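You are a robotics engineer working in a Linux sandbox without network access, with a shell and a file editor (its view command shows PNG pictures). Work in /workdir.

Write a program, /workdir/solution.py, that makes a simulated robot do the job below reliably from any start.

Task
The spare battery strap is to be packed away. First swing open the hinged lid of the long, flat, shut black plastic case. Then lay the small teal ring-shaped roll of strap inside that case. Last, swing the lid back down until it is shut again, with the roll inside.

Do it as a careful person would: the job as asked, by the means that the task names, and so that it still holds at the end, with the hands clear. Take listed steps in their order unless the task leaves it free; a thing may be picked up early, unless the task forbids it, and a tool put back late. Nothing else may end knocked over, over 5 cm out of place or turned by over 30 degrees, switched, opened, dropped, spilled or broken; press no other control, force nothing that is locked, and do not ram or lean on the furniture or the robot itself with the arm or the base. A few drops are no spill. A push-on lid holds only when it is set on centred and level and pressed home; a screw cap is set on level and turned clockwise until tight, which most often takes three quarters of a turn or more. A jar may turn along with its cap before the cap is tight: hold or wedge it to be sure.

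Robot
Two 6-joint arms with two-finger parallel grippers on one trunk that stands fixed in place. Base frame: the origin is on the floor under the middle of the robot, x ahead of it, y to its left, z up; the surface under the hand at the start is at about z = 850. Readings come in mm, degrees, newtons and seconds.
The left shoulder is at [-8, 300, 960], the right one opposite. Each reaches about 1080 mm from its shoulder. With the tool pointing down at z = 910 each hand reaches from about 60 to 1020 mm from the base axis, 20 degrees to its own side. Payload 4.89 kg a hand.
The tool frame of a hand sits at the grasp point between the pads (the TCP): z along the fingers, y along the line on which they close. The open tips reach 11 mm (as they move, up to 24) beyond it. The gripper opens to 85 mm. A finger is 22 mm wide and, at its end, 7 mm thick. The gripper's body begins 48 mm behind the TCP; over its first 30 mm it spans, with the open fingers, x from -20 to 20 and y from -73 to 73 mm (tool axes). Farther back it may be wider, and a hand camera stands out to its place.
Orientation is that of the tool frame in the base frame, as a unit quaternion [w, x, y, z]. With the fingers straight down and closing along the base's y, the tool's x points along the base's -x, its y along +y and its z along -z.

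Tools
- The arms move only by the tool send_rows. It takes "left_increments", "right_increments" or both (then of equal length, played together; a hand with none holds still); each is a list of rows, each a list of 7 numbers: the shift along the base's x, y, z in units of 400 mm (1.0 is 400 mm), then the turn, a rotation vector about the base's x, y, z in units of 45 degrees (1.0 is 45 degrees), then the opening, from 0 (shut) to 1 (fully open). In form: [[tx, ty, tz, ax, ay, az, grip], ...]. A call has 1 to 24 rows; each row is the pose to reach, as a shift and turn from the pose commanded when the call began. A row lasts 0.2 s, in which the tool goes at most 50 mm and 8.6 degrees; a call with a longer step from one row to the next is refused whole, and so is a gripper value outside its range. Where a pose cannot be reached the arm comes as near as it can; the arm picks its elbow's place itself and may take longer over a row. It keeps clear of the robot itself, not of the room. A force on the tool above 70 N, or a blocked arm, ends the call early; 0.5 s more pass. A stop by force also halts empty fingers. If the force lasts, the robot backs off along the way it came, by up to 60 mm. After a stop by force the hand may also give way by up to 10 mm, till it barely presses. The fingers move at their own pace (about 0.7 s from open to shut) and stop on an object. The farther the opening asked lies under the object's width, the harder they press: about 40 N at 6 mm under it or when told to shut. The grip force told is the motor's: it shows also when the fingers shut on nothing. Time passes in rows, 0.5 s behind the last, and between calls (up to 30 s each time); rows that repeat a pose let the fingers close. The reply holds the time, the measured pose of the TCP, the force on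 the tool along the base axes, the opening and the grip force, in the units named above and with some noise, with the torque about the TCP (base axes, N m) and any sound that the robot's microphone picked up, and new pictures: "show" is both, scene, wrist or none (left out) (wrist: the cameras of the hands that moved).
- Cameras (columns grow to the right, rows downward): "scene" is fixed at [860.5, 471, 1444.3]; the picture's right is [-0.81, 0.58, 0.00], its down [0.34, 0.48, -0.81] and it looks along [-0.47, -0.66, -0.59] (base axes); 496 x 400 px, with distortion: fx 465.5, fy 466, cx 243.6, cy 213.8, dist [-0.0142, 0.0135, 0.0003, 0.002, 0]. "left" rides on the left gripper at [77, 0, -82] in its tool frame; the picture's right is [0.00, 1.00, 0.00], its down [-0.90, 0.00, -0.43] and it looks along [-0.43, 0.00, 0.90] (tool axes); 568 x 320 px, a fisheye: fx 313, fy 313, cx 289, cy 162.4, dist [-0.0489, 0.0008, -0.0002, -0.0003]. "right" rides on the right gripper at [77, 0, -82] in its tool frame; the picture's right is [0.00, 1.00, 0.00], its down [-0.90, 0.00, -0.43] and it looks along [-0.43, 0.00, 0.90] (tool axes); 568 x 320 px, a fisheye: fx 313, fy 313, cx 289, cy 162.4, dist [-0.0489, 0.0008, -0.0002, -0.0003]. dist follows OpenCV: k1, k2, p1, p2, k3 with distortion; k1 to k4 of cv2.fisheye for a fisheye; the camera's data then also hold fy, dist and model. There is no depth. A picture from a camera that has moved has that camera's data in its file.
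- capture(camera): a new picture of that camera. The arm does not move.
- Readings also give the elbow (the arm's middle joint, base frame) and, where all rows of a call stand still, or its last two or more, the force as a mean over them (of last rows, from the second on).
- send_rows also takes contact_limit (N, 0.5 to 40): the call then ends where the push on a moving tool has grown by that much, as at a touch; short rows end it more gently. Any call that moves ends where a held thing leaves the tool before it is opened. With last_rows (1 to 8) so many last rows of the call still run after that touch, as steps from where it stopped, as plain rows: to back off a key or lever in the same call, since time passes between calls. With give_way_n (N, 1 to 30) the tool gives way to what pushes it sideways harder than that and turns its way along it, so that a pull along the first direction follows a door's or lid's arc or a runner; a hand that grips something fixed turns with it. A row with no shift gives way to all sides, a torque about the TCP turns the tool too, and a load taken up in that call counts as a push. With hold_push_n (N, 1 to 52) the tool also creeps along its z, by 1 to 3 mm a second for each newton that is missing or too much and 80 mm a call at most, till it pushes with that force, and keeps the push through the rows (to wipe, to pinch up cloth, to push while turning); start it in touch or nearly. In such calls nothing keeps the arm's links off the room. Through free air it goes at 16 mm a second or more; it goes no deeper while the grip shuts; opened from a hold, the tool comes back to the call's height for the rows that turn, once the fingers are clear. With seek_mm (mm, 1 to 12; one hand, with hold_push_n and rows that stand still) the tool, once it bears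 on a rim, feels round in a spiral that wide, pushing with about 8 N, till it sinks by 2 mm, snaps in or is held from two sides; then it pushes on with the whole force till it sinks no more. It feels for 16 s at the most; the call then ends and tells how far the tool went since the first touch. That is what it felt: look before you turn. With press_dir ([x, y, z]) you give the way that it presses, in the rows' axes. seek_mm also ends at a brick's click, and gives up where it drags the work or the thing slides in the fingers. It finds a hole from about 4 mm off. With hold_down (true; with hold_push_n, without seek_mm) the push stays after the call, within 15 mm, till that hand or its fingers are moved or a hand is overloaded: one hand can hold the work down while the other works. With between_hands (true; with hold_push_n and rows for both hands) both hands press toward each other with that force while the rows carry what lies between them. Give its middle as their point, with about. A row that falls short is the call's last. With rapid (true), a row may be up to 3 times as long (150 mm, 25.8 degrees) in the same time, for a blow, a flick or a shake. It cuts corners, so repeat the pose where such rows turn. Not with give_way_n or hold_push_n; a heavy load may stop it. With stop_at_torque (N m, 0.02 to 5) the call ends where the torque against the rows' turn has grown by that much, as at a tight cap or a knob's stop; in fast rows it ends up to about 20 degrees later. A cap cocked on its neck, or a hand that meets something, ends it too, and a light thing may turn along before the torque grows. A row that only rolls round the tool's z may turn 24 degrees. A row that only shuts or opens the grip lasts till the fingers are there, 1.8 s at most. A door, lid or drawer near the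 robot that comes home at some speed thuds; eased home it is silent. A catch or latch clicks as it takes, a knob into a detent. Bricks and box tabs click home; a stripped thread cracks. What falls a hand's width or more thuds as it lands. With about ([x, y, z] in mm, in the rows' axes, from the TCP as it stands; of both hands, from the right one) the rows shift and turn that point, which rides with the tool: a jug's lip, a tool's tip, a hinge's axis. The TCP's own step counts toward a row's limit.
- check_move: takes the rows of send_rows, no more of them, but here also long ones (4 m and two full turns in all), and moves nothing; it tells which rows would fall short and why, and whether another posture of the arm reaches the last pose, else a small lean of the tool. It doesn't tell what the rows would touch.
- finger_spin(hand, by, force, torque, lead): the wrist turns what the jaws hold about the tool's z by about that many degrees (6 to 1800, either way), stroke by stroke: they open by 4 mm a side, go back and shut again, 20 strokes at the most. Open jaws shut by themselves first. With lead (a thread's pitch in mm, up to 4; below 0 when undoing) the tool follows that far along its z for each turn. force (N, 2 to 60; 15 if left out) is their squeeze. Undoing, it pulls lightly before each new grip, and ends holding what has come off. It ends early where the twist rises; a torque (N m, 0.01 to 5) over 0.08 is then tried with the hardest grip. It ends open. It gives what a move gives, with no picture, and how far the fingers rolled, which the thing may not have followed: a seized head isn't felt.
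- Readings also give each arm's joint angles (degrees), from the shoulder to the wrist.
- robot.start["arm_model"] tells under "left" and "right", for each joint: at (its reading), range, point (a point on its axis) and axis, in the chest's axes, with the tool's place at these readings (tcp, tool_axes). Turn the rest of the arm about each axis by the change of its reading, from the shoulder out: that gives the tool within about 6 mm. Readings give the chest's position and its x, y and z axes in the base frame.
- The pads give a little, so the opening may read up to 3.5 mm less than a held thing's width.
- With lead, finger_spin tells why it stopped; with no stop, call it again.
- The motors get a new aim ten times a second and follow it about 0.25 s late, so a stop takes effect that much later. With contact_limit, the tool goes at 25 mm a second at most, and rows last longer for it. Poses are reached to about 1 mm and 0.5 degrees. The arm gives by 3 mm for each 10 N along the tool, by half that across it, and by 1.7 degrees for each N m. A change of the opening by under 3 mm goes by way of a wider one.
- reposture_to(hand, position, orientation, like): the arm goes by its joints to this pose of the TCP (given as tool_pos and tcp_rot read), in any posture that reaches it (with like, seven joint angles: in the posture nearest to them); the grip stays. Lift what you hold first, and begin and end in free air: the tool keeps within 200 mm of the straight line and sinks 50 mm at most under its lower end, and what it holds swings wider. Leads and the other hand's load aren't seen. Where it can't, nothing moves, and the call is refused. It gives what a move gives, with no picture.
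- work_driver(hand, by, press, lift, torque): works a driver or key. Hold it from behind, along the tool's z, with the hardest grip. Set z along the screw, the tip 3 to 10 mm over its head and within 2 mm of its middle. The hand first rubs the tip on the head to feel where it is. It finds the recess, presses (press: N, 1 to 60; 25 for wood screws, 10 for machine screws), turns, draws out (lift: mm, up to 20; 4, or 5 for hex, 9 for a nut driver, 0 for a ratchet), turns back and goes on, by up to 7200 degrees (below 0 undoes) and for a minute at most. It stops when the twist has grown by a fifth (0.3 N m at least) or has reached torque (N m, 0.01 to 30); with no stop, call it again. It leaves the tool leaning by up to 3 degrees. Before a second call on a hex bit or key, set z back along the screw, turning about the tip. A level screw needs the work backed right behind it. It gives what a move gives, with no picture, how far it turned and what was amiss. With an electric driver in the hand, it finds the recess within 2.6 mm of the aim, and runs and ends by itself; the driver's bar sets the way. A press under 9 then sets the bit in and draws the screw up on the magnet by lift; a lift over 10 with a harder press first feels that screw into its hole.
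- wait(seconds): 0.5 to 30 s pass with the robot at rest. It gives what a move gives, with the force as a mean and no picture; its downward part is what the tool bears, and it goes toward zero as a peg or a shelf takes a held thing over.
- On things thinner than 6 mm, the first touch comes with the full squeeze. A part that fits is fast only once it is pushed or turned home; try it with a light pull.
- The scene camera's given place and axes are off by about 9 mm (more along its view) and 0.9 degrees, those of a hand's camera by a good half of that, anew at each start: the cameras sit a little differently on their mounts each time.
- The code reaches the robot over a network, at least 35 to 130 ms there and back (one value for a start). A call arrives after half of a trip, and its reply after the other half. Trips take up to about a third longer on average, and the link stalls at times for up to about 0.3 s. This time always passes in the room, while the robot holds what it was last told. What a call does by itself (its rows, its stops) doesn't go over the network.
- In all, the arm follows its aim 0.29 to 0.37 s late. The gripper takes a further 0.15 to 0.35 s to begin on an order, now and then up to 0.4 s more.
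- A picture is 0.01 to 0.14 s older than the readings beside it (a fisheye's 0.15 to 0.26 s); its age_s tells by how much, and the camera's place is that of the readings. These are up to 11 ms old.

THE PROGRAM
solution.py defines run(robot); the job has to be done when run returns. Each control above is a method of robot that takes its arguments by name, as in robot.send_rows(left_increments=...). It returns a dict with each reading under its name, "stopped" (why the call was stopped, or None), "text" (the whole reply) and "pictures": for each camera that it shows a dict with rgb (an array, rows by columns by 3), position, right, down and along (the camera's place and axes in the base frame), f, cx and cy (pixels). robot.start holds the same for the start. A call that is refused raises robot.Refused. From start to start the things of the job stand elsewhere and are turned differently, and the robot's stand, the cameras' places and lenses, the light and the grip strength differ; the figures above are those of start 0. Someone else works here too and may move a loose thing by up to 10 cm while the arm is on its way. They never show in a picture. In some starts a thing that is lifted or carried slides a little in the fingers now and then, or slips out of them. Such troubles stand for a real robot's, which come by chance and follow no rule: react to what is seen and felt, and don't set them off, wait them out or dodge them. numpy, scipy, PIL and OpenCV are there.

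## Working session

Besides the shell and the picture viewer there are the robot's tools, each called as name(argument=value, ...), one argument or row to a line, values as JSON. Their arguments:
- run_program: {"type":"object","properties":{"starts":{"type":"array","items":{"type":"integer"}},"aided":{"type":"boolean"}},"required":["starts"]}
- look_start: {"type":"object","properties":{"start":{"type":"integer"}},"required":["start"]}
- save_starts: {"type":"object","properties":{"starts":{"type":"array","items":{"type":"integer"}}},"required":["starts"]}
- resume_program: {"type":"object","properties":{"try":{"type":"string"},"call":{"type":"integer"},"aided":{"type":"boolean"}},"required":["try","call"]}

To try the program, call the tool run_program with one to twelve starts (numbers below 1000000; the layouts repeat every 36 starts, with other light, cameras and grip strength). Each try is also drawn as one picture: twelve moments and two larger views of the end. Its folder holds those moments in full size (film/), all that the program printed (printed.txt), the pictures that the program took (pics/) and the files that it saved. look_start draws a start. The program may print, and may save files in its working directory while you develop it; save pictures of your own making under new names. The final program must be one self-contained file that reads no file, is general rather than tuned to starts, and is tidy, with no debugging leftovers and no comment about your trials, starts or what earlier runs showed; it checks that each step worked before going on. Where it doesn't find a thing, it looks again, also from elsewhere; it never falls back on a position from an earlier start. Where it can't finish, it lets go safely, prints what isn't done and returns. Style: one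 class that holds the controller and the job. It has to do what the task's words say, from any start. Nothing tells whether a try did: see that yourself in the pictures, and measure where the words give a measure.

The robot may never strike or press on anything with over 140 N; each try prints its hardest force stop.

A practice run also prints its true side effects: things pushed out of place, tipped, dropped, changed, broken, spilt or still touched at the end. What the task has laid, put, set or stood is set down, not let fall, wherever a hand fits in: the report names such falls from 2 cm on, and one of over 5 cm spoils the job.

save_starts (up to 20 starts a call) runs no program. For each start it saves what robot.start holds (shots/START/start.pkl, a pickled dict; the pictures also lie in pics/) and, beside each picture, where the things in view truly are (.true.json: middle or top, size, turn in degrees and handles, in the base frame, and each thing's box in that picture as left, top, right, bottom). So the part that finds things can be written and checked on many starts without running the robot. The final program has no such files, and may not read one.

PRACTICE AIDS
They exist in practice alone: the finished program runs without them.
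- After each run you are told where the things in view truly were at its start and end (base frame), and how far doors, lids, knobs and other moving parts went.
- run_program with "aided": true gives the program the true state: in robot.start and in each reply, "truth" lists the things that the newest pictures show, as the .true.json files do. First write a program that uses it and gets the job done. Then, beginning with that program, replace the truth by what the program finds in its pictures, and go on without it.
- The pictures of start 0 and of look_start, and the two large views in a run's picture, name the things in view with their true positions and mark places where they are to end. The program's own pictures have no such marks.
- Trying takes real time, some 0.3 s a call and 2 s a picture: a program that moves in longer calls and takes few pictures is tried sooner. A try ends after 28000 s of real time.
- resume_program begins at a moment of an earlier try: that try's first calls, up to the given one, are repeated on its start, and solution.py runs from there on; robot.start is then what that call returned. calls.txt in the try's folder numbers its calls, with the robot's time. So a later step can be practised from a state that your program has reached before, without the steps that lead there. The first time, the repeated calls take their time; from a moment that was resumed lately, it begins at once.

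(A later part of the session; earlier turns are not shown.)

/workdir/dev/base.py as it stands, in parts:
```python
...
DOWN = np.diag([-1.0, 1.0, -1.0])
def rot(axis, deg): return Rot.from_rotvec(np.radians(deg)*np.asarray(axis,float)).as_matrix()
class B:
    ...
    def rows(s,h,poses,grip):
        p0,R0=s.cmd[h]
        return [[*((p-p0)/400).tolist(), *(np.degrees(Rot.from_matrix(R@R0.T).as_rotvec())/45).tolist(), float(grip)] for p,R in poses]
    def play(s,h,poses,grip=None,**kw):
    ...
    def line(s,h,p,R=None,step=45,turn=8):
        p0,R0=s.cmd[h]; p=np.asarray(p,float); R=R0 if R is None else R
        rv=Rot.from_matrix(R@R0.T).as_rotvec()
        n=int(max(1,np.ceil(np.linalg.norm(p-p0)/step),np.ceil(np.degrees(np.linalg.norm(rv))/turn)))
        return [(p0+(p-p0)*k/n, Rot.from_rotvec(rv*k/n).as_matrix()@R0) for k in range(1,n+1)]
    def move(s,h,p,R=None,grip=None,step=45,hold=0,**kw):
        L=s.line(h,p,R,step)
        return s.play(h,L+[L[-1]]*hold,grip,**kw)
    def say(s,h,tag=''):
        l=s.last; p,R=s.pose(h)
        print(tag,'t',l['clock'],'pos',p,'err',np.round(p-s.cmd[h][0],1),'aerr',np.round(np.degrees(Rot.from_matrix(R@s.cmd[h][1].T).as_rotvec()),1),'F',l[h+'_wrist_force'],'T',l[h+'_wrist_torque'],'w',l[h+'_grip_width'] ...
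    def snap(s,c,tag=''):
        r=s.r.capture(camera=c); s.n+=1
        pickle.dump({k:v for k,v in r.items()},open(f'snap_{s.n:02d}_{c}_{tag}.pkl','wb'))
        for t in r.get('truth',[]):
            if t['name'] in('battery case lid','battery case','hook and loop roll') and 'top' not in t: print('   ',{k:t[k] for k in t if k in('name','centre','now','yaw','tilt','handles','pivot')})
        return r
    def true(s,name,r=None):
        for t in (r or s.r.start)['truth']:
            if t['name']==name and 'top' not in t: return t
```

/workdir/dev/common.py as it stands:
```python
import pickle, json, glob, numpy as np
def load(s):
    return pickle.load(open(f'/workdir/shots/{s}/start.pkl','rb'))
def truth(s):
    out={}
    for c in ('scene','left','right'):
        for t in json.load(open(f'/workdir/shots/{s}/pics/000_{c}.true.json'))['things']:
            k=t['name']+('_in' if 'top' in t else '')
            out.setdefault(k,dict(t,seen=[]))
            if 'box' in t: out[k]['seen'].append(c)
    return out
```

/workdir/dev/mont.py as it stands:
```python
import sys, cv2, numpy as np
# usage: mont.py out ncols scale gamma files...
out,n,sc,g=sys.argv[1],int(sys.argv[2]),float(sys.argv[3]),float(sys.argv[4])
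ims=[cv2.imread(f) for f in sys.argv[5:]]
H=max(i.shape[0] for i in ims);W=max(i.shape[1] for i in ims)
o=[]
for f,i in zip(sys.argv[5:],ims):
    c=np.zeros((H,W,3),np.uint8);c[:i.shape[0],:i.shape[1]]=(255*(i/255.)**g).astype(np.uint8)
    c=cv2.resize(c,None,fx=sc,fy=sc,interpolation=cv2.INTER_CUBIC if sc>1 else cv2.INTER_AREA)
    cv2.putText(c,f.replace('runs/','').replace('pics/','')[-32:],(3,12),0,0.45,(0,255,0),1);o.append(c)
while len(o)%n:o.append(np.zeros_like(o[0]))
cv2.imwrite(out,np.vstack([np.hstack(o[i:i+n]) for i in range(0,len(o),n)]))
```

View /workdir/dev/v.png

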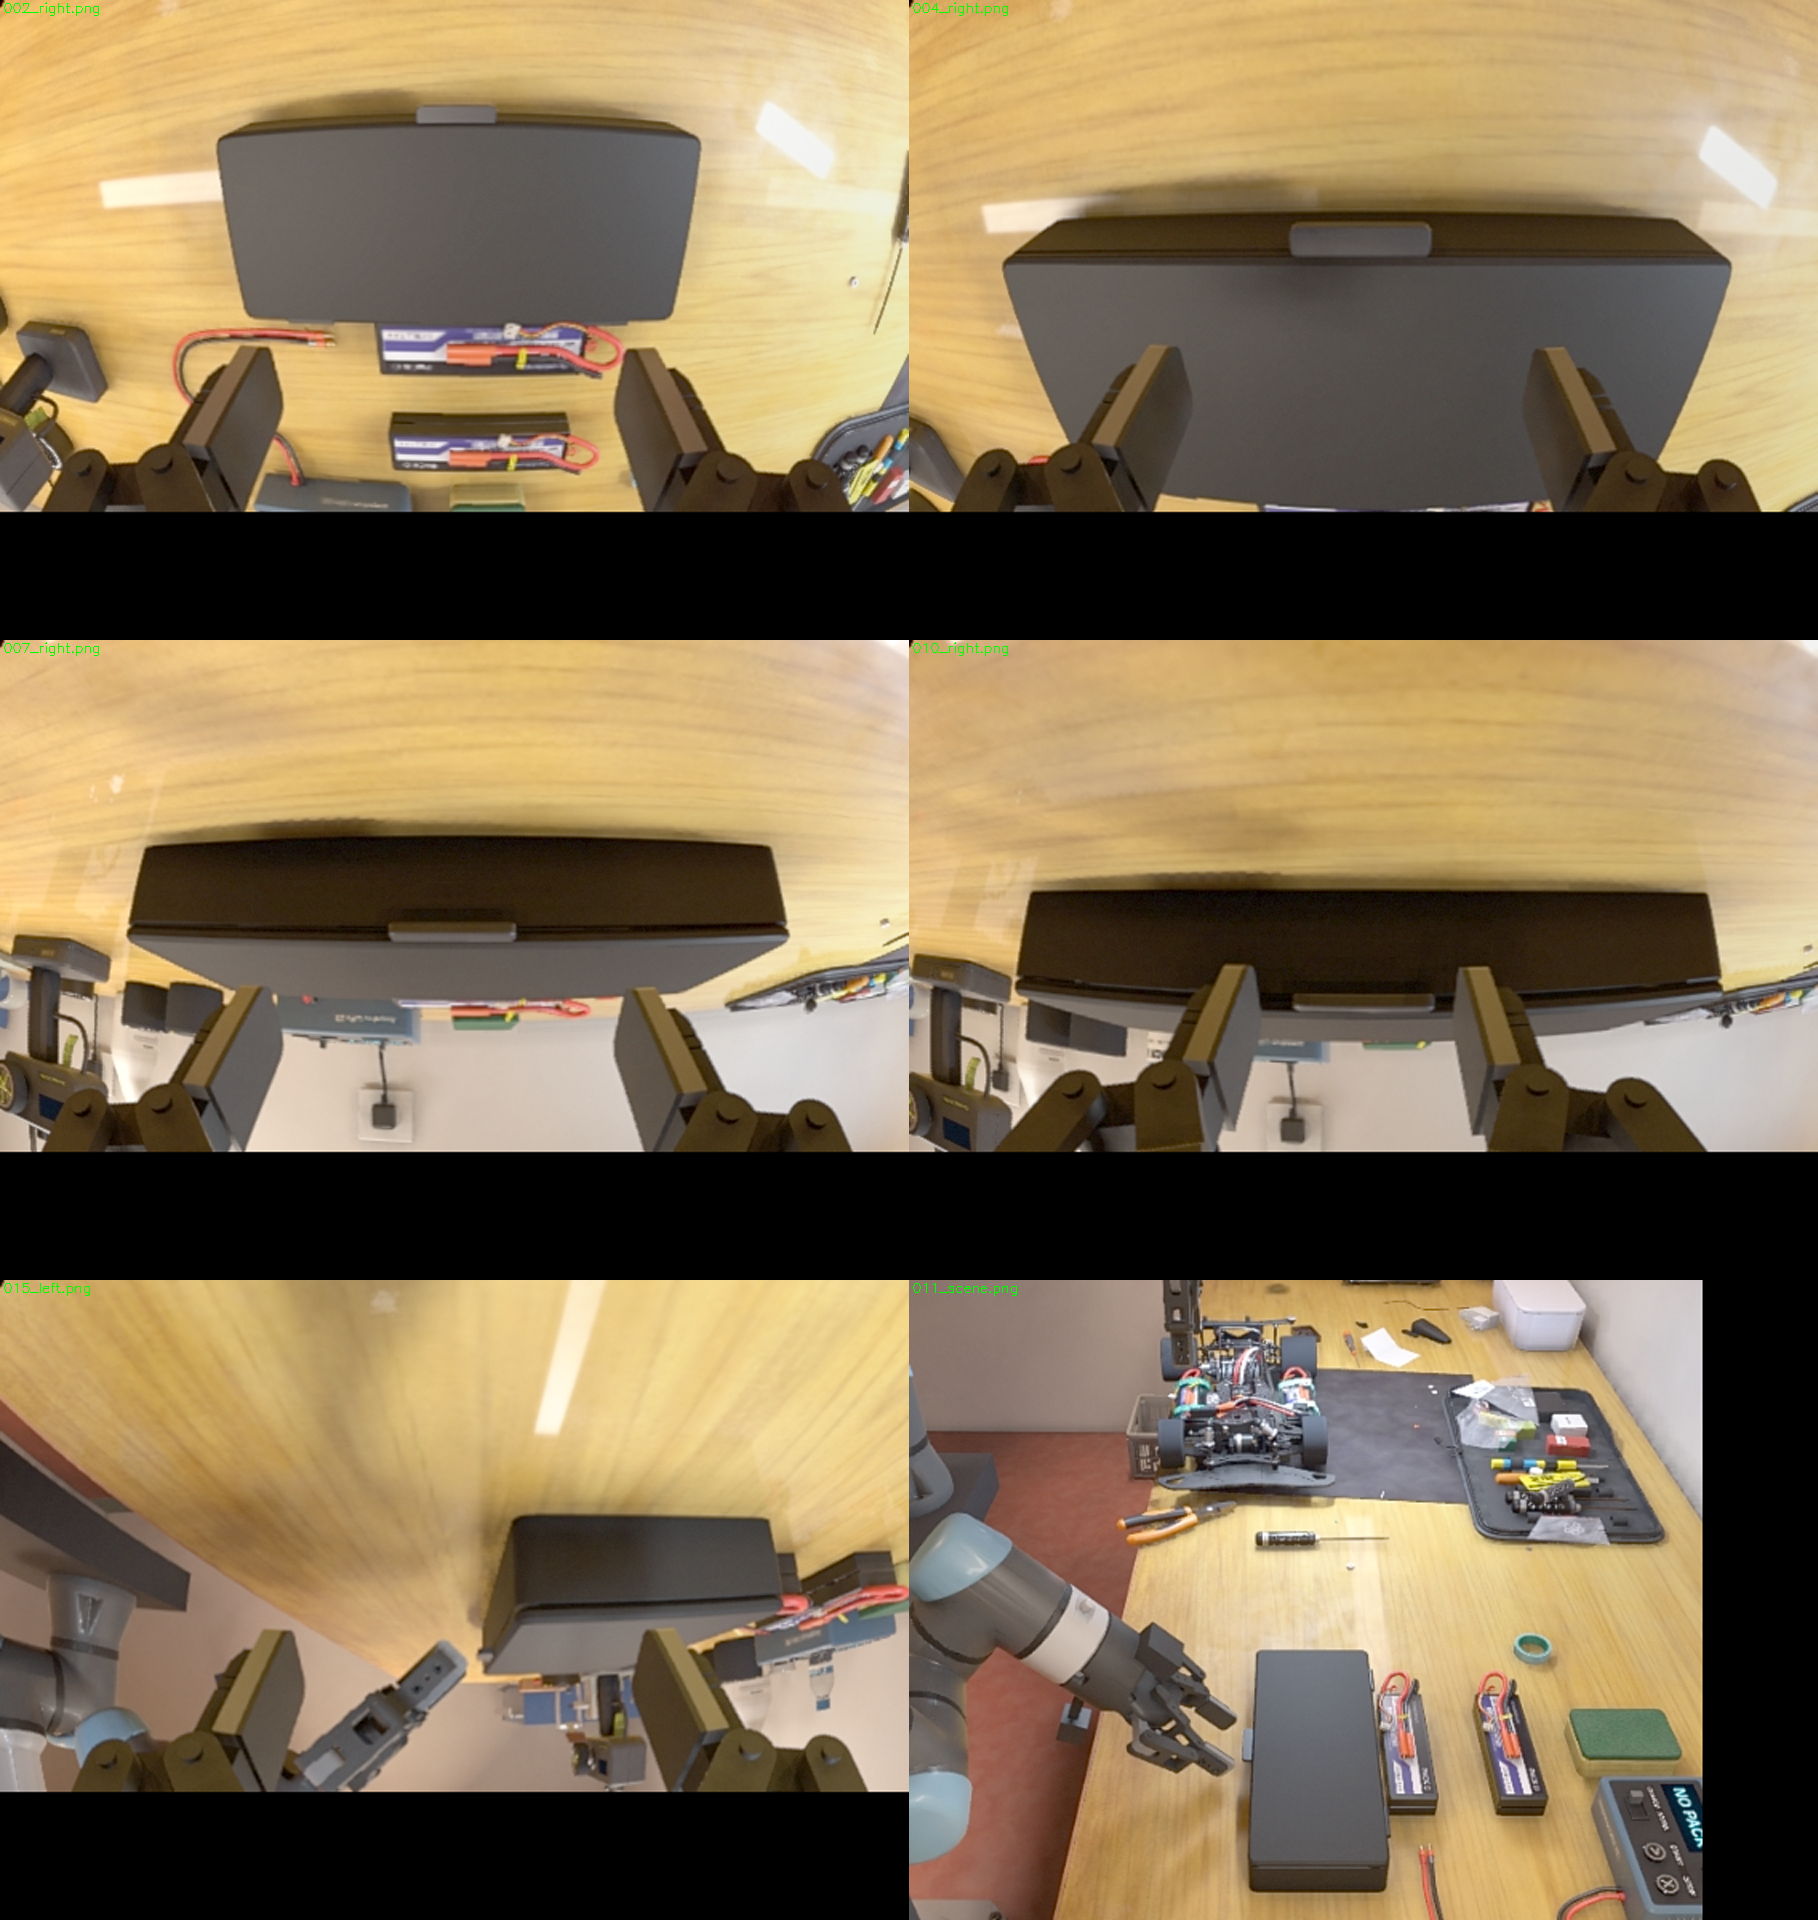

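```bash
cd /workdir; cat >> dev/common.py <<'E'
import cv2
def project(pic,P):
    P=np.asarray(P,float); A=np.array([pic['right'],pic['down'],pic['along']],float)
    q=(P-np.asarray(pic['position']))@A.T
    k=list(pic.get('dist',[0]*5))
    if pic.get('model')=='fisheye':
        r=np.hypot(q[...,0],q[...,1])+1e-9; th=np.arctan2(r,q[...,2]); t2=th*th
        s=th*(1+t2*(k[0]+t2*(k[1]+t2*(k[2]+t2*k[3]))))/r
        x,y=q[...,0]*s,q[...,1]*s
    else:
        a,b=q[...,0]/q[...,2],q[...,1]/q[...,2]; r2=a*a+b*b; s=1+r2*(k[0]+r2*(k[1]+r2*k[4]))
        x=a*s+2*k[2]*a*b+k[3]*(r2+2*a*a); y=b*s+k[2]*(r2+2*b*b)+2*k[3]*a*b
    return np.stack([pic['cx']+pic['f']*x,pic['cy']+pic.get('fy',pic['f'])*y],-1)
def topview(pic,x0,x1,y0,y1,z,res):
    X,Y=np.meshgrid(np.arange(x0,x1,res),np.arange(y0,y1,res),indexing='ij')
    uv=project(pic,np.stack([X,Y,np.full_like(X,z,dtype=float)],-1)).astype(np.float32)
    return cv2.remap(pic['rgb'],uv[...,0],uv[...,1],cv2.INTER_CUBIC)
def loadpic(f):
    p=json.load(open(f.replace('.png','.json'))); p['rgb']=cv2.imread(f)[:,:,::-1].copy(); return p
E
cd dev; python3 -c "
from common import *
o=[]
for f in ('002','004'):
    p=loadpic(f'/workdir/runs/003_start2/pics/{f}_right.png')
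    im=topview(p,585,635,-215,-135,890,0.1); im=(255*(im/255.)**0.5).astype(np.uint8)
    for x in range(590,635,10): cv2.line(im,(0,(x-585)*10),(30,(x-585)*10),(0,255,0)); cv2.putText(im,str(x),(32,(x-585)*10),0,0.4,(0,255,0))
    for y in range(-205,-135,10): cv2.line(im,((y+215)*10,0),((y+215)*10,100),(0,255,0)); cv2.putText(im,str(y),((y+215)*10,20),0,0.4,(0,0,0))
    o.append(im)
p=loadpic('/workdir/runs/003_start2/pics/015_left.png'); im=cv2.resize((255*(p['rgb'][180:280,220:380]/255.)**0.6).astype(np.uint8),(800,500),interpolation=cv2.INTER_CUBIC)
p=loadpic('/workdir/runs/003_start2/pics/010_right.png'); im2=cv2.resize((255*(p['rgb'][170:270,200:360]/255.)**0.45).astype(np.uint8),(800,500),interpolation=cv2.INTER_CUBIC)
cv2.imwrite('v.png',np.vstack([np.hstack(o),np.hstack([im,im2])])[:,:,::-1])
"
cd /workdir; cat dev/base.py > solution.py; cat >> solution.py <<'E'
def run(robot):
    b=B(robot)
    lid=b.true('battery case lid'); H=np.array(lid['handles'][0]); P=np.array(lid['pivot'])
    h='right'
    R=rot([0,1,0],-45)@DOWN
    def tcp(corner,R): return corner-R@np.array([-11,0,22.0])
    b.move(h,H+[-60,0,100],R,hold=1,grip=0.65); b.say(h)
    RL=rot([0,0,1],-90)@rot([0,1,0],-45)@DOWN
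    b.move('left',H+[-10,230,150],RL)
    b.move('left',H+[10,190,60],RL)
    G=tcp(H+[3,0,0],R)
    b.move(h,G+[-20,0,0],R,hold=2); b.say(h)
    b.move(h,G,R,hold=2,step=5,contact_limit=4); b.say(h); b.snap('left','side');b.snap('right','side')
    b.move(h,G,R,grip=0.0,hold=2); b.say(h,'grip'); b.snap('left','side'); b.snap('right','side')
    def at(a): 
        Q=rot([0,1,0],a); return (P+Q@(G-P),Q@R)
    for a in (1,2,3,4,6,8,12,16,20,25,30):
        ok=b.play(h,[at(a)]*3); b.say(h,f'a={a}')
        print([l for l in b.last['text'].split('\n') if not l.startswith(('left','right','chest','clock'))])
        if a in (4,12,30): b.snap('scene')
        if not ok: break
    b.snap('left'); b.snap('right')
    b.play(h,[b.cmd[h]]*3,grip=0.65); b.say(h,'rel'); print(b.last['text'])
    b.snap('scene'); robot.wait(seconds=3); b.snap('scene')
E
```

```text
(no output)
```

View /workdir/dev/v.png

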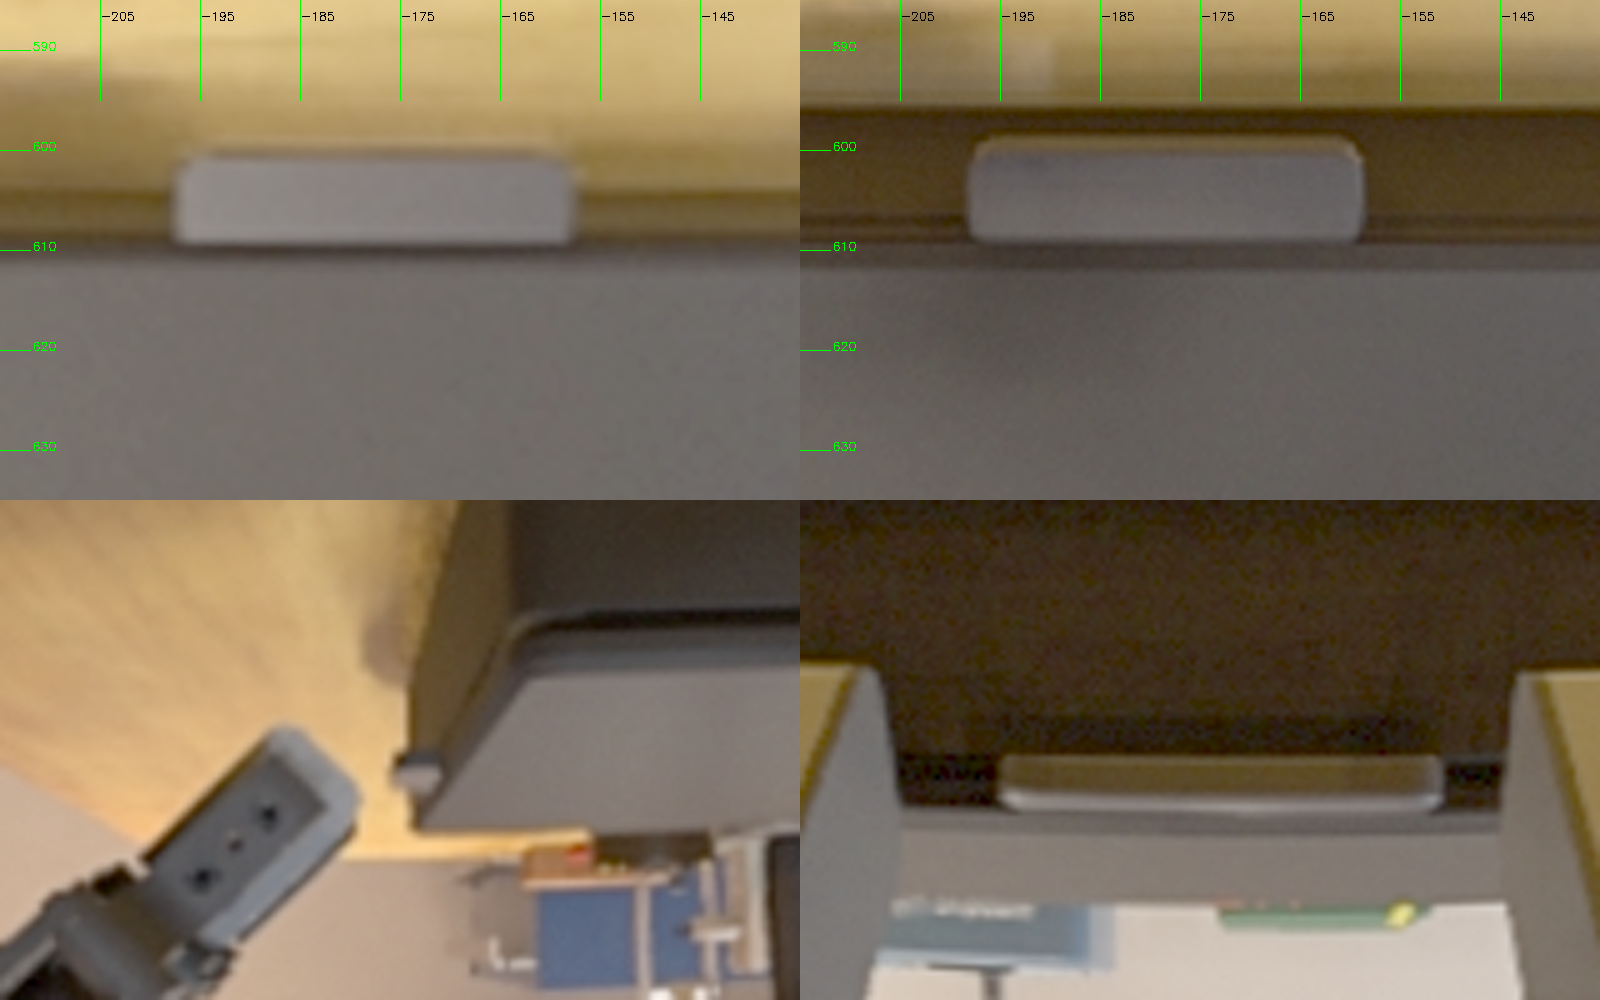

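run_program(
  starts=[2],
  aided=true,
)

```text
start 2: the program ran to its end; ended at 33 s after 30 calls; force stops 0; side effects: none; picture: runs/004_start2/film.png
truly, at the start (base frame, mm): battery case lid middle [668.0, -175.0, 888.0], turned to -0.0 degrees (shut 0.0, open 92.0); hook and loop roll middle [917.0, 2.0, 856.0], turned -126.0 degrees; battery case top [669.0, -175.0, 854.0], turned -90.0 degrees; body clip middle [531.0, 354.0, 914.0], turned -65.0 degrees; pliers handle middle [489.0, 242.0, 858.0], turned to 0.0 degrees (shut 0.0, open 32.0); right body post middle [536.0, 355.0, 909.0], turned to -0.0 degrees (shut -90.0, open 90.0); hex driver middle [689.0, 217.0, 859.0], turned 1.0 degrees; pliers middle [496.0, 273.0, 857.0], turned -153.0 degrees; left body post middle [626.0, 359.0, 909.0], turned to -0.0 degrees (shut -90.0, open 90.0); body clip middle [624.0, 363.0, 914.0], turned -144.0 degrees; front wheel middle [478.0, 403.0, 896.0], turned -86.0 degrees; left steering knuckle middle [675.0, 415.0, 896.0], turned to 0.0 degrees (shut -14.0, open 14.0); front wheel middle [681.0, 415.0, 896.0], turned 94.0 degrees; transmitter power switch middle [807.0, -533.0, 1042.0], slid to 0.0 (shut 0.0, open 8.0); black battery lead middle [500.0, 479.0, 909.0]; red battery lead middle [494.0, 479.0, 908.0]
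truly, at the end (base frame, mm): battery case lid middle [677.0, -175.0, 918.0], turned to 30.3 degrees (shut 0.0, open 92.0); hook and loop roll middle [917.0, 2.0, 856.0], turned -126.0 degrees; battery case top [669.0, -175.0, 854.0], turned -90.0 degrees; battery case middle [669.0, -175.0, 867.0], turned -90.0 degrees; pack C connector middle [756.0, -161.0, 879.0], turned to -0.0 degrees (shut 0.0, open 40.0); battery pack middle [756.0, -147.0, 869.0], turned -90.0 degrees; nylon spacer middle [723.0, 164.0, 852.0], turned -86.0 degrees; charging lead plug middle [765.0, -273.0, 853.0], turned 0.0 degrees; hex driver middle [689.0, 217.0, 859.0], turned 1.0 degrees; pack D connector middle [856.0, -161.0, 879.0], turned to -0.0 degrees (shut 0.0, open 40.0); battery pack middle [856.0, -147.0, 869.0], turned -90.0 degrees; pliers handle middle [489.0, 242.0, 858.0], turned to 0.0 degrees (shut 0.0, open 32.0); pliers middle [496.0, 273.0, 857.0], turned -153.0 degrees; black charging lead middle [826.0, -359.0, 854.0]; red charging lead middle [823.0, -365.0, 853.0]; charger mode switch middle [944.0, -251.0, 904.0], slid to 0.0 (shut 0.0, open 14.0)
truly, parts that move: battery case lid turns from 0 (shut) to 92 (open) degrees: -0 at the start, -0 to 30.3 on the way, 30.3 at the end; pliers handle turns from 0 (shut) to 32 (open) degrees: 0 at the start, 0 to 0 on the way, 0 at the end; right body post turns from -90 (shut) to 90 (open) degrees: -0 at the start, -0 to -0 on the way, -0 at the end; left body post turns from -90 (shut) to 90 (open) degrees: -0 at the start, -0 to -0 on the way, -0 at the end; left steering knuckle turns from -14 (shut) to 14 (open) degrees: 0 at the start, 0 to 0 on the way, 0 at the end; transmitter power switch slides from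 0 (shut) to 8 (open) mm: 0 at the start, 0 to 0 on the way, 0 at the end; pack C connector turns from 0 (shut) to 40 (open) degrees: -0 at the start, -0 to -0 on the way, -0 at the end; pack D connector turns from 0 (shut) to 40 (open) degrees: -0 at the start, -0 to -0 on the way, -0 at the end
30.0}
    {'name': 'hook and loop roll', 'centre': [917.0, 2.0, 856.0], 'yaw': -126.0, 'tilt': 0}
    {'name': 'battery case', 'centre': [669.0, -174.0, 867.0], 'yaw': -90.0, 'tilt': 0}
    {'name': 'battery case lid', 'centre': [677.0, -174.0, 917.0], 'handles': [[621.0, -174.0, 949.0]], 'pivot': [728.0, -175.0, 887.0], 'now': 30.0}
    {'name': 'hook and loop roll', 'centre': [917.0, 2.0, 856.0], 'yaw': -126.0, 'tilt': 0}
    {'name': 'battery case', 'centre': [669.0, -174.0, 867.0], 'yaw': -90.0, 'tilt': 0}
    {'name': 'battery case lid', 'centre': [677.0, -174.0, 917.0], 'handles': [[621.0, -174.0, 949.0]], 'pivot': [728.0, -175.0, 887.0], 'now': 30.0}
    {'name': 'hook and loop roll', 'centre': [917.0, 2.0, 856.0], 'yaw': -126.0, 'tilt': 0}
    {'name': 'battery case', 'centre': [669.0, -174.0, 867.0], 'yaw': -90.0, 'tilt': 0}
rel t 29.6 pos [ 607.3 -175.4  966.9] err [ 0.4 -0.4  1. ] aerr [-0.  -0.1  0.1] F [-1.1, 0.2, 0.2] T [-0.03, 0.0, -0.02] w 55.8 gf 0.1 []
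clock: 29.6
left_tool_pos: [612.6, 15.1, 946.5]
left_tcp_rot: [0.271, 0.653, 0.653, -0.272]
left_wrist_force: [0.1, 0.9, -0.2]
left_mean force: [0.1, -0.03, 0.01]
left_wrist_torque: [-0.02, -0.01, -0.01]
left_grip_width: 85.3
left_grasp_force: 0.1
left_joint angles: [10.0, 25.1, 0.0, 103.6, 138.4, 45.8, -76.0]
left_elbow: [236.4, 381.1, 1345.5]
right_tool_pos: [607.3, -175.4, 966.9]
right_tcp_rot: [0.131, -0.001, 0.991, 0.0]
right_wrist_force: [-1.1, 0.2, 0.2]
right_mean force: [0.05, 0.08, -0.27]
right_wrist_torque: [-0.03, 0.0, -0.02]
right_grip_width: 55.8
right_grasp_force: 0.1
right_joint angles: [12.5, 12.5, 0.0, 108.2, 135.4, 93.2, 12.0]
right_elbow: [145.6, -391.5, 1374.3]
right joints allow a turn about the tool's z of: [160.0, -180.0]
chest position: [-0.2, -0.0, 960.0]
chest axes: [[1.0, 0.0, 0.0], [0.0, 1.0, 0.0], [0.0, 0.0, 1.0]]
    {'name': 'battery case lid', 'centre': [677.0, -175.0, 918.0], 'handles': [[621.0, -175.0, 950.0]], 'pivot': [728.0, -175.0, 887.0], 'now': 30.3}
    {'name': 'hook and loop roll', 'centre': [917.0, 2.0, 856.0], 'yaw': -126.0, 'tilt': 0}
    {'name': 'battery case', 'centre': [669.0, -175.0, 867.0], 'yaw': -90.0, 'tilt': 0}
    {'name': 'battery case lid', 'centre': [677.0, -175.0, 918.0], 'handles': [[621.0, -175.0, 950.0]], 'pivot': [728.0, -175.0, 887.0], 'now': 30.3}
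    {'name': 'hook and loop roll', 'centre': [917.0, 2.0, 856.0], 'yaw': -126.0, 'tilt': 0}
    {'name': 'battery case', 'centre': [669.0, -175.0, 867.0], 'yaw': -90.0, 'tilt': 0}
```

```bash
cd /workdir/runs/004_start2; grep -v "hook and" printed.txt | cut -c1-190 | head -60; ls pics/*.png; cd pics; python3 /workdir/dev/mont.py /workdir/dev/v.png 2 1.5 0.6 $(ls *_left.png *_right.png | sort | tail -6)
```

```text
 t 2.3 pos [ 544.3 -174.9  986.6] err [ 0.3  0.1 -0.4] aerr [-0.2  0.3 -0.2] F [-0.4, -0.2, 0.3] T [0.02, 0.0, 0.02] w 55.1 gf 0.0 []
 t 8.8 pos [ 564.3 -175.2  895.5] err [ 0.6 -0.2  0.7] aerr [-0.1  0.2 -0. ] F [0.6, 0.4, -0.3] T [-0.02, -0.02, -0.02] w 55.1 gf 0.1 []
 t 10.7 pos [ 584.  -174.6  894.1] err [ 0.3  0.4 -0.7] aerr [-0.1  0.3 -0. ] F [-0.8, 0.0, 0.1] T [0.05, 0.0, -0.03] w 55.1 gf 0.1 []
    {'name': 'battery case lid', 'centre': [668.0, -175.0, 888.0], 'handles': [[604.0, -175.0, 887.0]], 'pivot': [728.0, -175.0, 887.0], 'now': -0.0}
    {'name': 'battery case', 'centre': [669.0, -175.0, 867.0], 'yaw': -90.0, 'tilt': 0}
    {'name': 'battery case lid', 'centre': [668.0, -175.0, 888.0], 'handles': [[604.0, -175.0, 887.0]], 'pivot': [728.0, -175.0, 887.0], 'now': -0.0}
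    {'name': 'battery case', 'centre': [669.0, -175.0, 867.0], 'yaw': -90.0, 'tilt': 0}
grip t 12.8 pos [ 583.9 -174.7  894.1] err [ 0.2  0.3 -0.7] aerr [-0.2  0.2 -0.2] F [0.4, 1.2, 0.1] T [-0.15, -0.06, 0.1] w 40.2 gf 29.7 []
    {'name': 'battery case lid', 'centre': [669.0, -175.0, 888.0], 'handles': [[604.0, -175.0, 887.0]], 'pivot': [728.0, -175.0, 887.0], 'now': -0.0}
    {'name': 'battery case', 'centre': [669.0, -175.0, 867.0], 'yaw': -90.0, 'tilt': 0}
    {'name': 'battery case lid', 'centre': [668.0, -175.0, 888.0], 'handles': [[604.0, -175.0, 887.0]], 'pivot': [728.0, -175.0, 887.0], 'now': -0.0}
    {'name': 'battery case', 'centre': [669.0, -175.0, 867.0], 'yaw': -90.0, 'tilt': 0}
a=1 t 14.2 pos [ 584.1 -174.7  896.4] err [ 0.3  0.3 -0.9] aerr [-0.1 -0.  -0. ] F [0.3, 0.3, -1.2] T [-0.01, 0.04, 0.05] w 40.2 gf 29.2 []
[]
a=2 t 15.6 pos [ 584.3 -174.6  899.9] err [0.3 0.4 0.1] aerr [-0.1  0.2 -0. ] F [-0.2, 0.4, 0.3] T [0.2, 0.0, 0.1] w 40.2 gf 29.7 []
[]
a=3 t 16.9 pos [ 584.4 -174.9  902.1] err [ 0.1  0.1 -0.2] aerr [-0.2  0.2 -0.2] F [0.5, -1.0, -0.1] T [0.09, 0.02, 0.22] w 40.2 gf 29.9 []
[]
a=4 t 18.2 pos [ 584.5 -174.8  904.7] err [-0.1  0.2 -0.1] aerr [-0.2  0.3 -0.2] F [0.0, -0.3, -0.9] T [-0.11, 0.1, -0.18] w 40.2 gf 29.6 []
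[]
    {'name': 'battery case lid', 'centre': [668.0, -175.0, 892.0], 'handles': [[604.0, -175.0, 896.0]], 'pivot': [728.0, -175.0, 887.0], 'now': 4.2}
    {'name': 'battery case', 'centre': [669.0, -175.0, 867.0], 'yaw': -90.0, 'tilt': 0}
a=6 t 19.6 pos [ 584.9 -174.7  909.7] err [-0.4  0.3 -0.1] aerr [-0.2  0.1 -0.2] F [-0.4, -0.5, -2.1] T [0.09, 0.13, 0.06] w 40.2 gf 30.0 []
[]
a=8 t 20.9 pos [ 586.5 -174.9  914.7] err [ 0.3  0.1 -0.1] aerr [-0.1 -0.1 -0. ] F [0.5, -0.4, -2.2] T [-0.09, 0.02, 0.02] w 40.2 gf 29.8 []
[]
a=12 t 22.3 pos [ 588.5 -174.5  924.6] err [ 0.1  0.5 -0. ] aerr [-0.2  0.4 -0.1] F [0.7, -0.4, -1.3] T [-0.06, 0.11, -0.22] w 40.2 gf 30.3 []
[]
    {'name': 'battery case lid', 'centre': [670.0, -175.0, 900.0], 'handles': [[607.0, -175.0, 913.0]], 'pivot': [728.0, -175.0, 887.0], 'now': 12.2}
    {'name': 'battery case', 'centre': [669.0, -175.0, 867.0], 'yaw': -90.0, 'tilt': 0}
a=16 t 23.7 pos [ 591.4 -174.6  933.5] err [-0.   0.4 -0.8] aerr [-0.2  0.  -0.1] F [0.6, 0.2, -0.8] T [0.08, 0.11, 0.04] w 40.2 gf 29.9 []
[]
a=20 t 25.0 pos [ 595.4 -174.9  942.7] err [ 0.4  0.1 -1. ] aerr [-0.2 -0.1 -0. ] F [0.1, -0.1, -1.7] T [-0.08, 0.05, -0.03] w 40.2 gf 29.6 []
[]
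a=25 t 26.3 pos [ 600.8 -174.   954.2] err [ 0.3  1.  -0.8] aerr [-0.2 -0.   0.1] F [-0.1, -0.3, -2.2] T [0.12, 0.08, -0.12] w 40.2 gf 29.7 []
[]
a=30 t 27.7 pos [ 607.3 -174.3  965.5] err [ 0.4  0.7 -0.4] aerr [-0.2 -0.1  0.1] F [0.0, 0.1, -1.0] T [-0.1, 0.08, 0.09] w 40.2 gf 29.3 []
[]
    {'name': 'battery case lid', 'centre': [677.0, -174.0, 917.0], 'handles': [[621.0, -174.0, 949.0]], 'pivot': [728.0, -175.0, 887.0], 'now': 30.0}
    {'name': 'battery case', 'centre': [669.0, -174.0, 867.0], 'yaw': -90.0, 'tilt': 0}
    {'name': 'battery case lid', 'centre': [677.0, -174.0, 917.0], 'handles': [[621.0, -174.0, 949.0]], 'pivot': [728.0, -175.0, 887.0], 'now': 30.0}
    {'name': 'battery case', 'centre': [669.0, -174.0, 867.0], 'yaw': -90.0, 'tilt': 0}
    {'name': 'battery case lid', 'centre': [677.0, -174.0, 917.0], 'handles': [[621.0, -174.0, 949.0]], 'pivot': [728.0, -175.0, 887.0], 'now': 30.0}
    {'name': 'battery case', 'centre': [669.0, -174.0, 867.0], 'yaw': -90.0, 'tilt': 0}
rel t 29.6 pos [ 607.3 -175.4  966.9] err [ 0.4 -0.4  1. ] aerr [-0.  -0.1  0.1] F [-1.1, 0.2, 0.2] T [-0.03, 0.0, -0.02] w 55.8 gf 0.1 []
clock: 29.6
left_tool_pos: [612.6, 15.1, 946.5]
left_tcp_rot: [0.271, 0.653, 0.653, -0.272]
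left_wrist_force: [0.1, 0.9, -0.2]
left_mean force: [0.1, -0.03, 0.01]
left_wrist_torque: [-0.02, -0.01, -0.01]
left_grip_width: 85.3
left_grasp_force: 0.1
left_joint angles: [10.0, 25.1, 0.0, 103.6, 138.4, 45.8, -76.0]
left_elbow: [236.4, 381.1, 1345.5]
right_tool_pos: [607.3, -175.4, 966.9]
right_tcp_rot: [0.131, -0.001, 0.991, 0.0]
right_wrist_force: [-1.1, 0.2, 0.2]
right_mean force: [0.05, 0.08, -0.27]
right_wrist_torque: [-0.03, 0.0, -0.02]
pics/000_left.png
pics/000_right.png
pics/000_scene.png
pics/007_left.png
pics/009_right.png
pics/011_left.png
pics/012_right.png
pics/018_scene.png
pics/022_scene.png
pics/028_scene.png
pics/029_left.png
pics/030_right.png
pics/032_scene.png
pics/034_scene.png
```

View /workdir/dev/v.png

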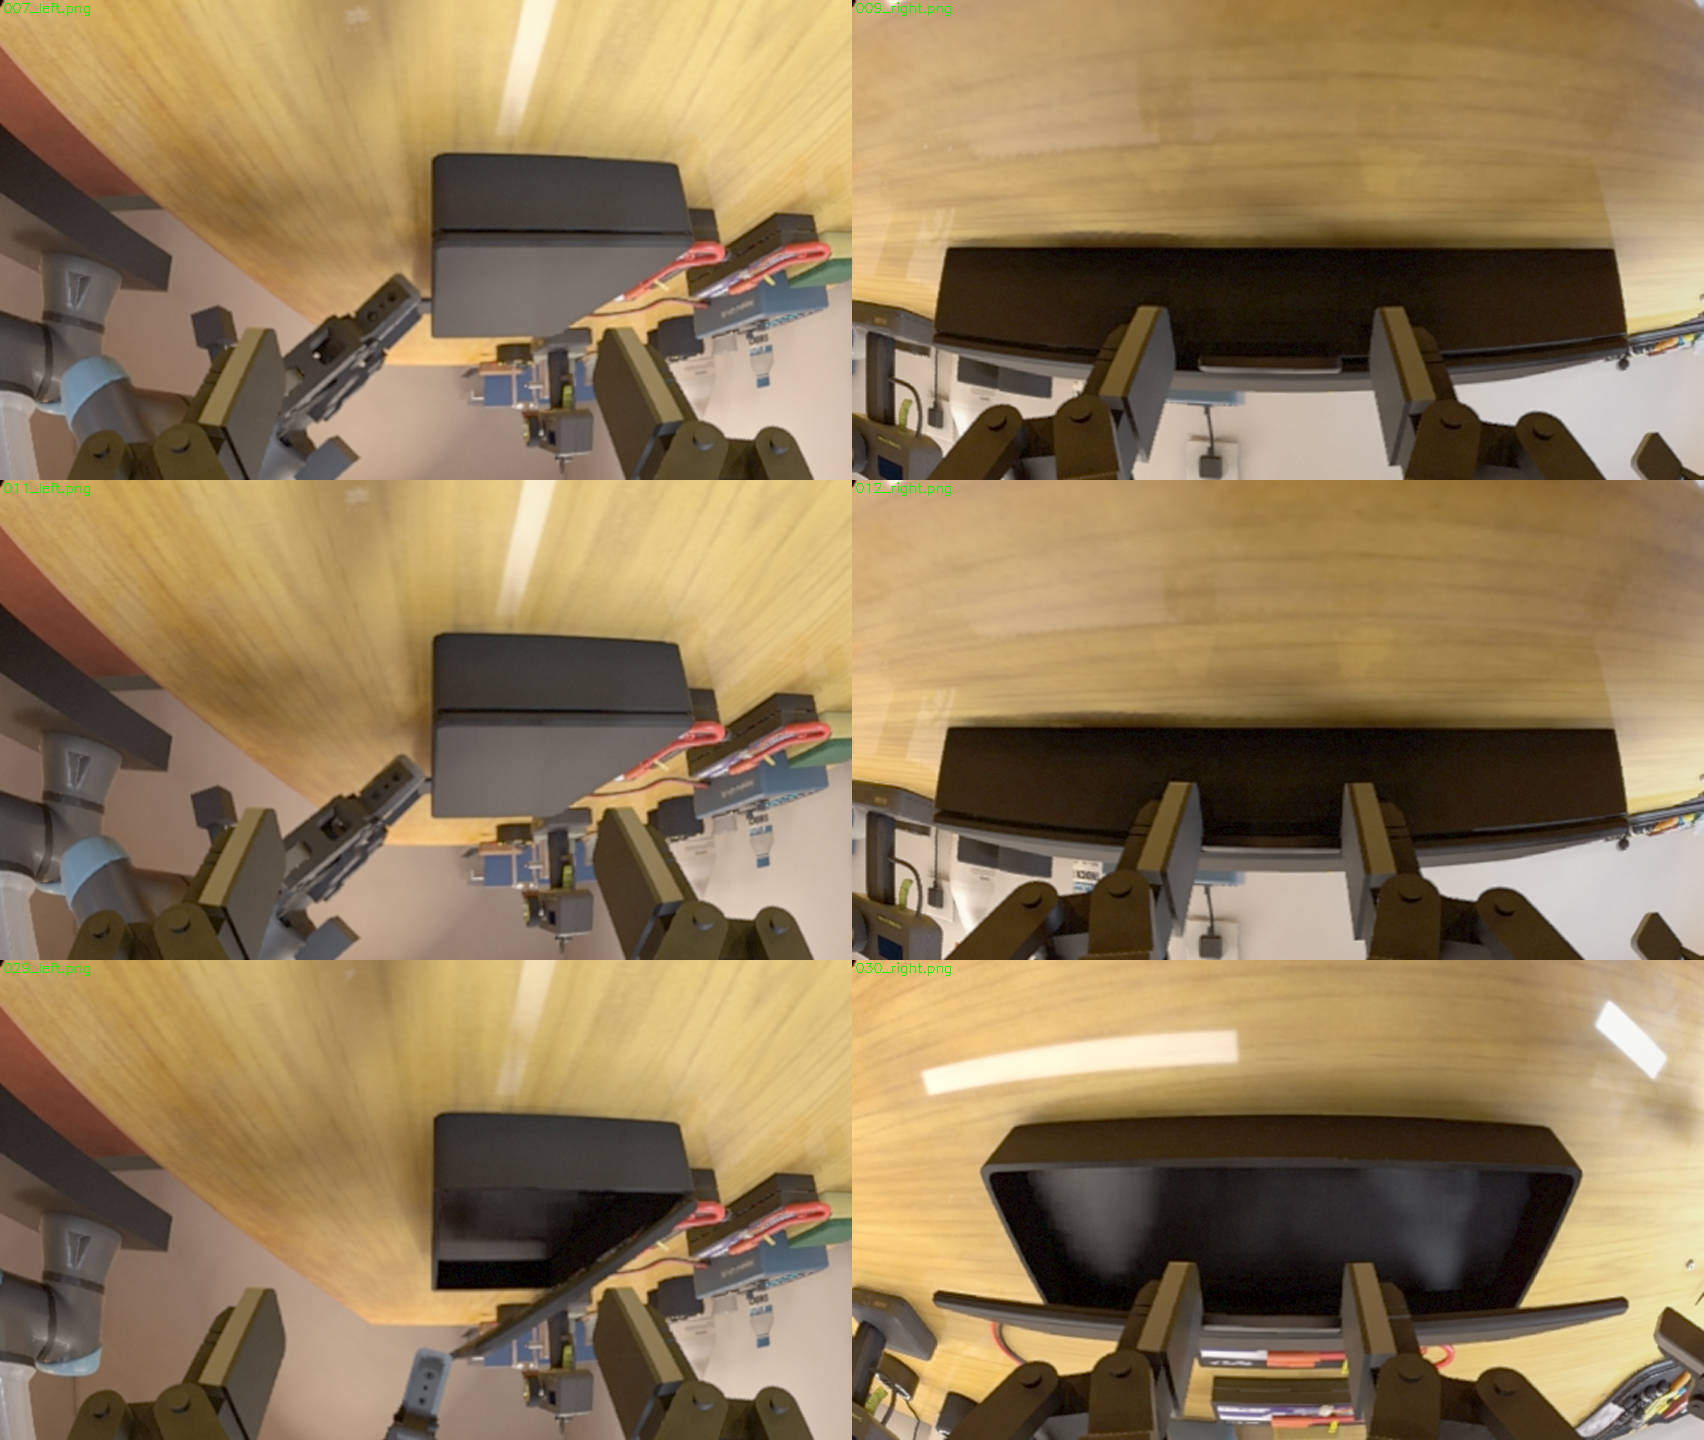

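```bash
cd /workdir; cat dev/base.py > solution.py; cat >> solution.py <<'E'
def H_(yaw,tilt): return rot([0,0,1],yaw)@rot([0,1,0],-tilt)@DOWN
def extra(b): 
    x=[l for l in b.last['text'].split('\n') if not l.startswith(('left','right','chest','clock'))]
    if x: print('   EXTRA',x)
def run(robot):
    b=B(robot)
    lid=b.true('battery case lid'); H=np.array(lid['handles'][0]); P=np.array(lid['pivot'])
    roll=np.array(b.true('hook and loop roll')['centre'])
    C=P+[-59,0,4]
    def view(h,target,yaw,tilt,dist,tag):
        R=H_(yaw,tilt); cam=target-R@np.array([-0.43,0,0.9])*dist; p=cam-R@np.array([77,0,-82])
        b.move(h,p,R,hold=3); b.say(h,tag); return b.snap(h,tag)
    h='right'
    b.move('left',[480,250,1150],DOWN)
    view(h,C,0,0,290,'v1'); view(h,C,50,0,300,'v2'); view(h,C,-50,0,300,'v3'); view(h,C+[-20,0,0],0,-20,230,'v4')
    b.move(h,[420,-420,1120],DOWN,hold=3); b.snap(h,'park')
    view('left',C,-70,0,300,'l1'); view('left',C,-20,0,280,'l2'); 
    b.move('left',[480,250,1150],DOWN,hold=3); b.snap('left','park')
    view(h,H+[20,0,0],0,0,190,'v5')
    T=40
    R=H_(0,T)
    def tcp(corner,R): return corner-R@np.array([-11,0,22.0])
    G=tcp(H+[4.5,0,-1],R)
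    b.move(h,G+[-15,0,45],R,hold=3); r=b.snap(h,'v6')
    b.move(h,G+[-15,0,0],R,hold=2,grip=0.62); b.say(h)
    b.move(h,G,R,hold=2,step=5,contact_limit=4); b.say(h)
    b.move(h,G,R,grip=0.42,hold=1); b.say(h,'grip')
    K=H+[-0.5,0,0]; Kt=R.T@(K-G)
    def at(a): 
        Q=rot([0,1,0],a); R2=H_(0,T-a*60/90); return (P+Q@(K-P)-R2@Kt,R2)
    print(robot.check_move(right_increments=b.rows(h,[at(90),(at(90)[0]+[200,0,0],at(90)[1])],0.42)))
    for a in (30,60,90):
        ok=b.play(h,[at(x) for x in np.arange(a-25,a+1,5)]+[at(a)]*3); b.say(h,f'a={a}'); extra(b); b.snap(h,f'hold{a}')
    b.play(h,[b.cmd[h]],grip=0.65); b.say(h,'rel'); extra(b)
    b.move(h,b.cmd[h][0]+[-10,0,35],H_(0,-8)); b.move(h,P+[-120,0,190],DOWN,grip=1.0)
    view(h,C+[40,0,20],0,10,330,'o1'); view(h,C+[20,0,20],55,5,340,'o2')
    b.move(h,[420,-420,1120],DOWN)
    h='left'
    far=np.hypot(*(roll[:2]-[60,420]))
    tilt=15 if far<930 else 28
    yaw=-80 if (roll[1]-C[1]<230 and far<850) or roll[1]-C[1]>420 else -20
    R=H_(yaw,tilt)
    for k in range(3):
        for up in (150,60):
            G=np.array([*roll[:2],852])-R@np.array([0,0,22.5])+[0,0,11*np.sin(np.radians(tilt))]
            b.move(h,G-R[:,2]*up,R,hold=3,grip=1.0); b.say(h,'over'); r=b.snap(h,f'roll{up}')
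            t=b.true('hook and loop roll',r)
            new=np.array(t['centre']) if t else roll
            moved=np.linalg.norm(new-roll)>3; roll=new
        if not moved: break
    b.move(h,G-R[:,2]*20,R,grip=0.68,hold=1); b.move(h,G,R,step=5,contact_limit=5,hold=1); b.say(h,'down'); b.snap(h,'down')
    b.move(h,b.cmd[h][0],R,grip=0.0); b.say(h,'grip'); extra(b)
    up=b.cmd[h][0]+[0,0,45]
    b.move(h,up,R,step=15,hold=2); b.say(h,'lift'); extra(b); b.snap(h,'held')
    y=max(C[1]+250,up[1]-60)
    R2=H_(0,tilt); Q=np.array([C[0]-12,C[1]+50,0])-R2@np.array([0,0,22.5]); Q[2]=up[2]
    b.move(h,[up[0]-20,y,up[2]],R,step=25); extra(b); b.move(h,[Q[0],C[1]+250,up[2]],R2,step=25); extra(b)
    b.move(h,Q,R2,step=25,hold=3); b.say(h,'above'); extra(b); b.snap(h,'above'); b.snap('scene')
    b.move(h,Q-[0,0,30],R2,step=10); b.move(h,Q-[0,0,46],R2,step=2,contact_limit=3); b.say(h,'set'); extra(b); print(b.last['text']); b.snap('scene')
    b.move(h,b.cmd[h][0],grip=0.65); b.say(h,'open'); extra(b)
    b.move(h,b.cmd[h][0]+[-10,0,70],R2,step=20,hold=3); b.say(h,'up'); b.snap(h,'placed')
    b.move(h,b.cmd[h][0]+[-50,0,100],R2,grip=1.0,hold=3); b.snap(h,'placed2')
    b.move(h,[480,250,1150],DOWN)
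    h='right'
    view(h,C+[40,0,20],0,10,330,'o3')
    def push(a,r=100,off=5):
        Q=rot([0,1,0],a); return (P+Q@np.array([-r,0,off])-DOWN@np.array([11,0,24.0]),DOWN)
    s=push(100)[0]
    b.move(h,s+[-60,0,70],DOWN,grip=0.0); b.move(h,s+[0,0,50],DOWN); b.say(h,'behind'); extra(b)
    b.move(h,s,DOWN,step=10,contact_limit=5); b.say(h,'behind'); extra(b)
    for a in (70,40,20,10,5):
        a0={70:100,40:70,20:40,10:20,5:10}[a]
        b.play(h,[push(x) for x in np.arange(a0-5,a-1,-5)]+[push(a)]*3); b.say(h,f'push{a}'); extra(b); b.snap('scene')
    b.move(h,push(0)[0]-[0,0,6],step=1.5,contact_limit=4); b.say(h,'press'); extra(b)
    b.move(h,b.cmd[h][0]+[0,0,60],DOWN,step=20); 
    b.grip[h]=1.0
    view(h,C,0,0,290,'end')
E
```

```text
(no output)
```

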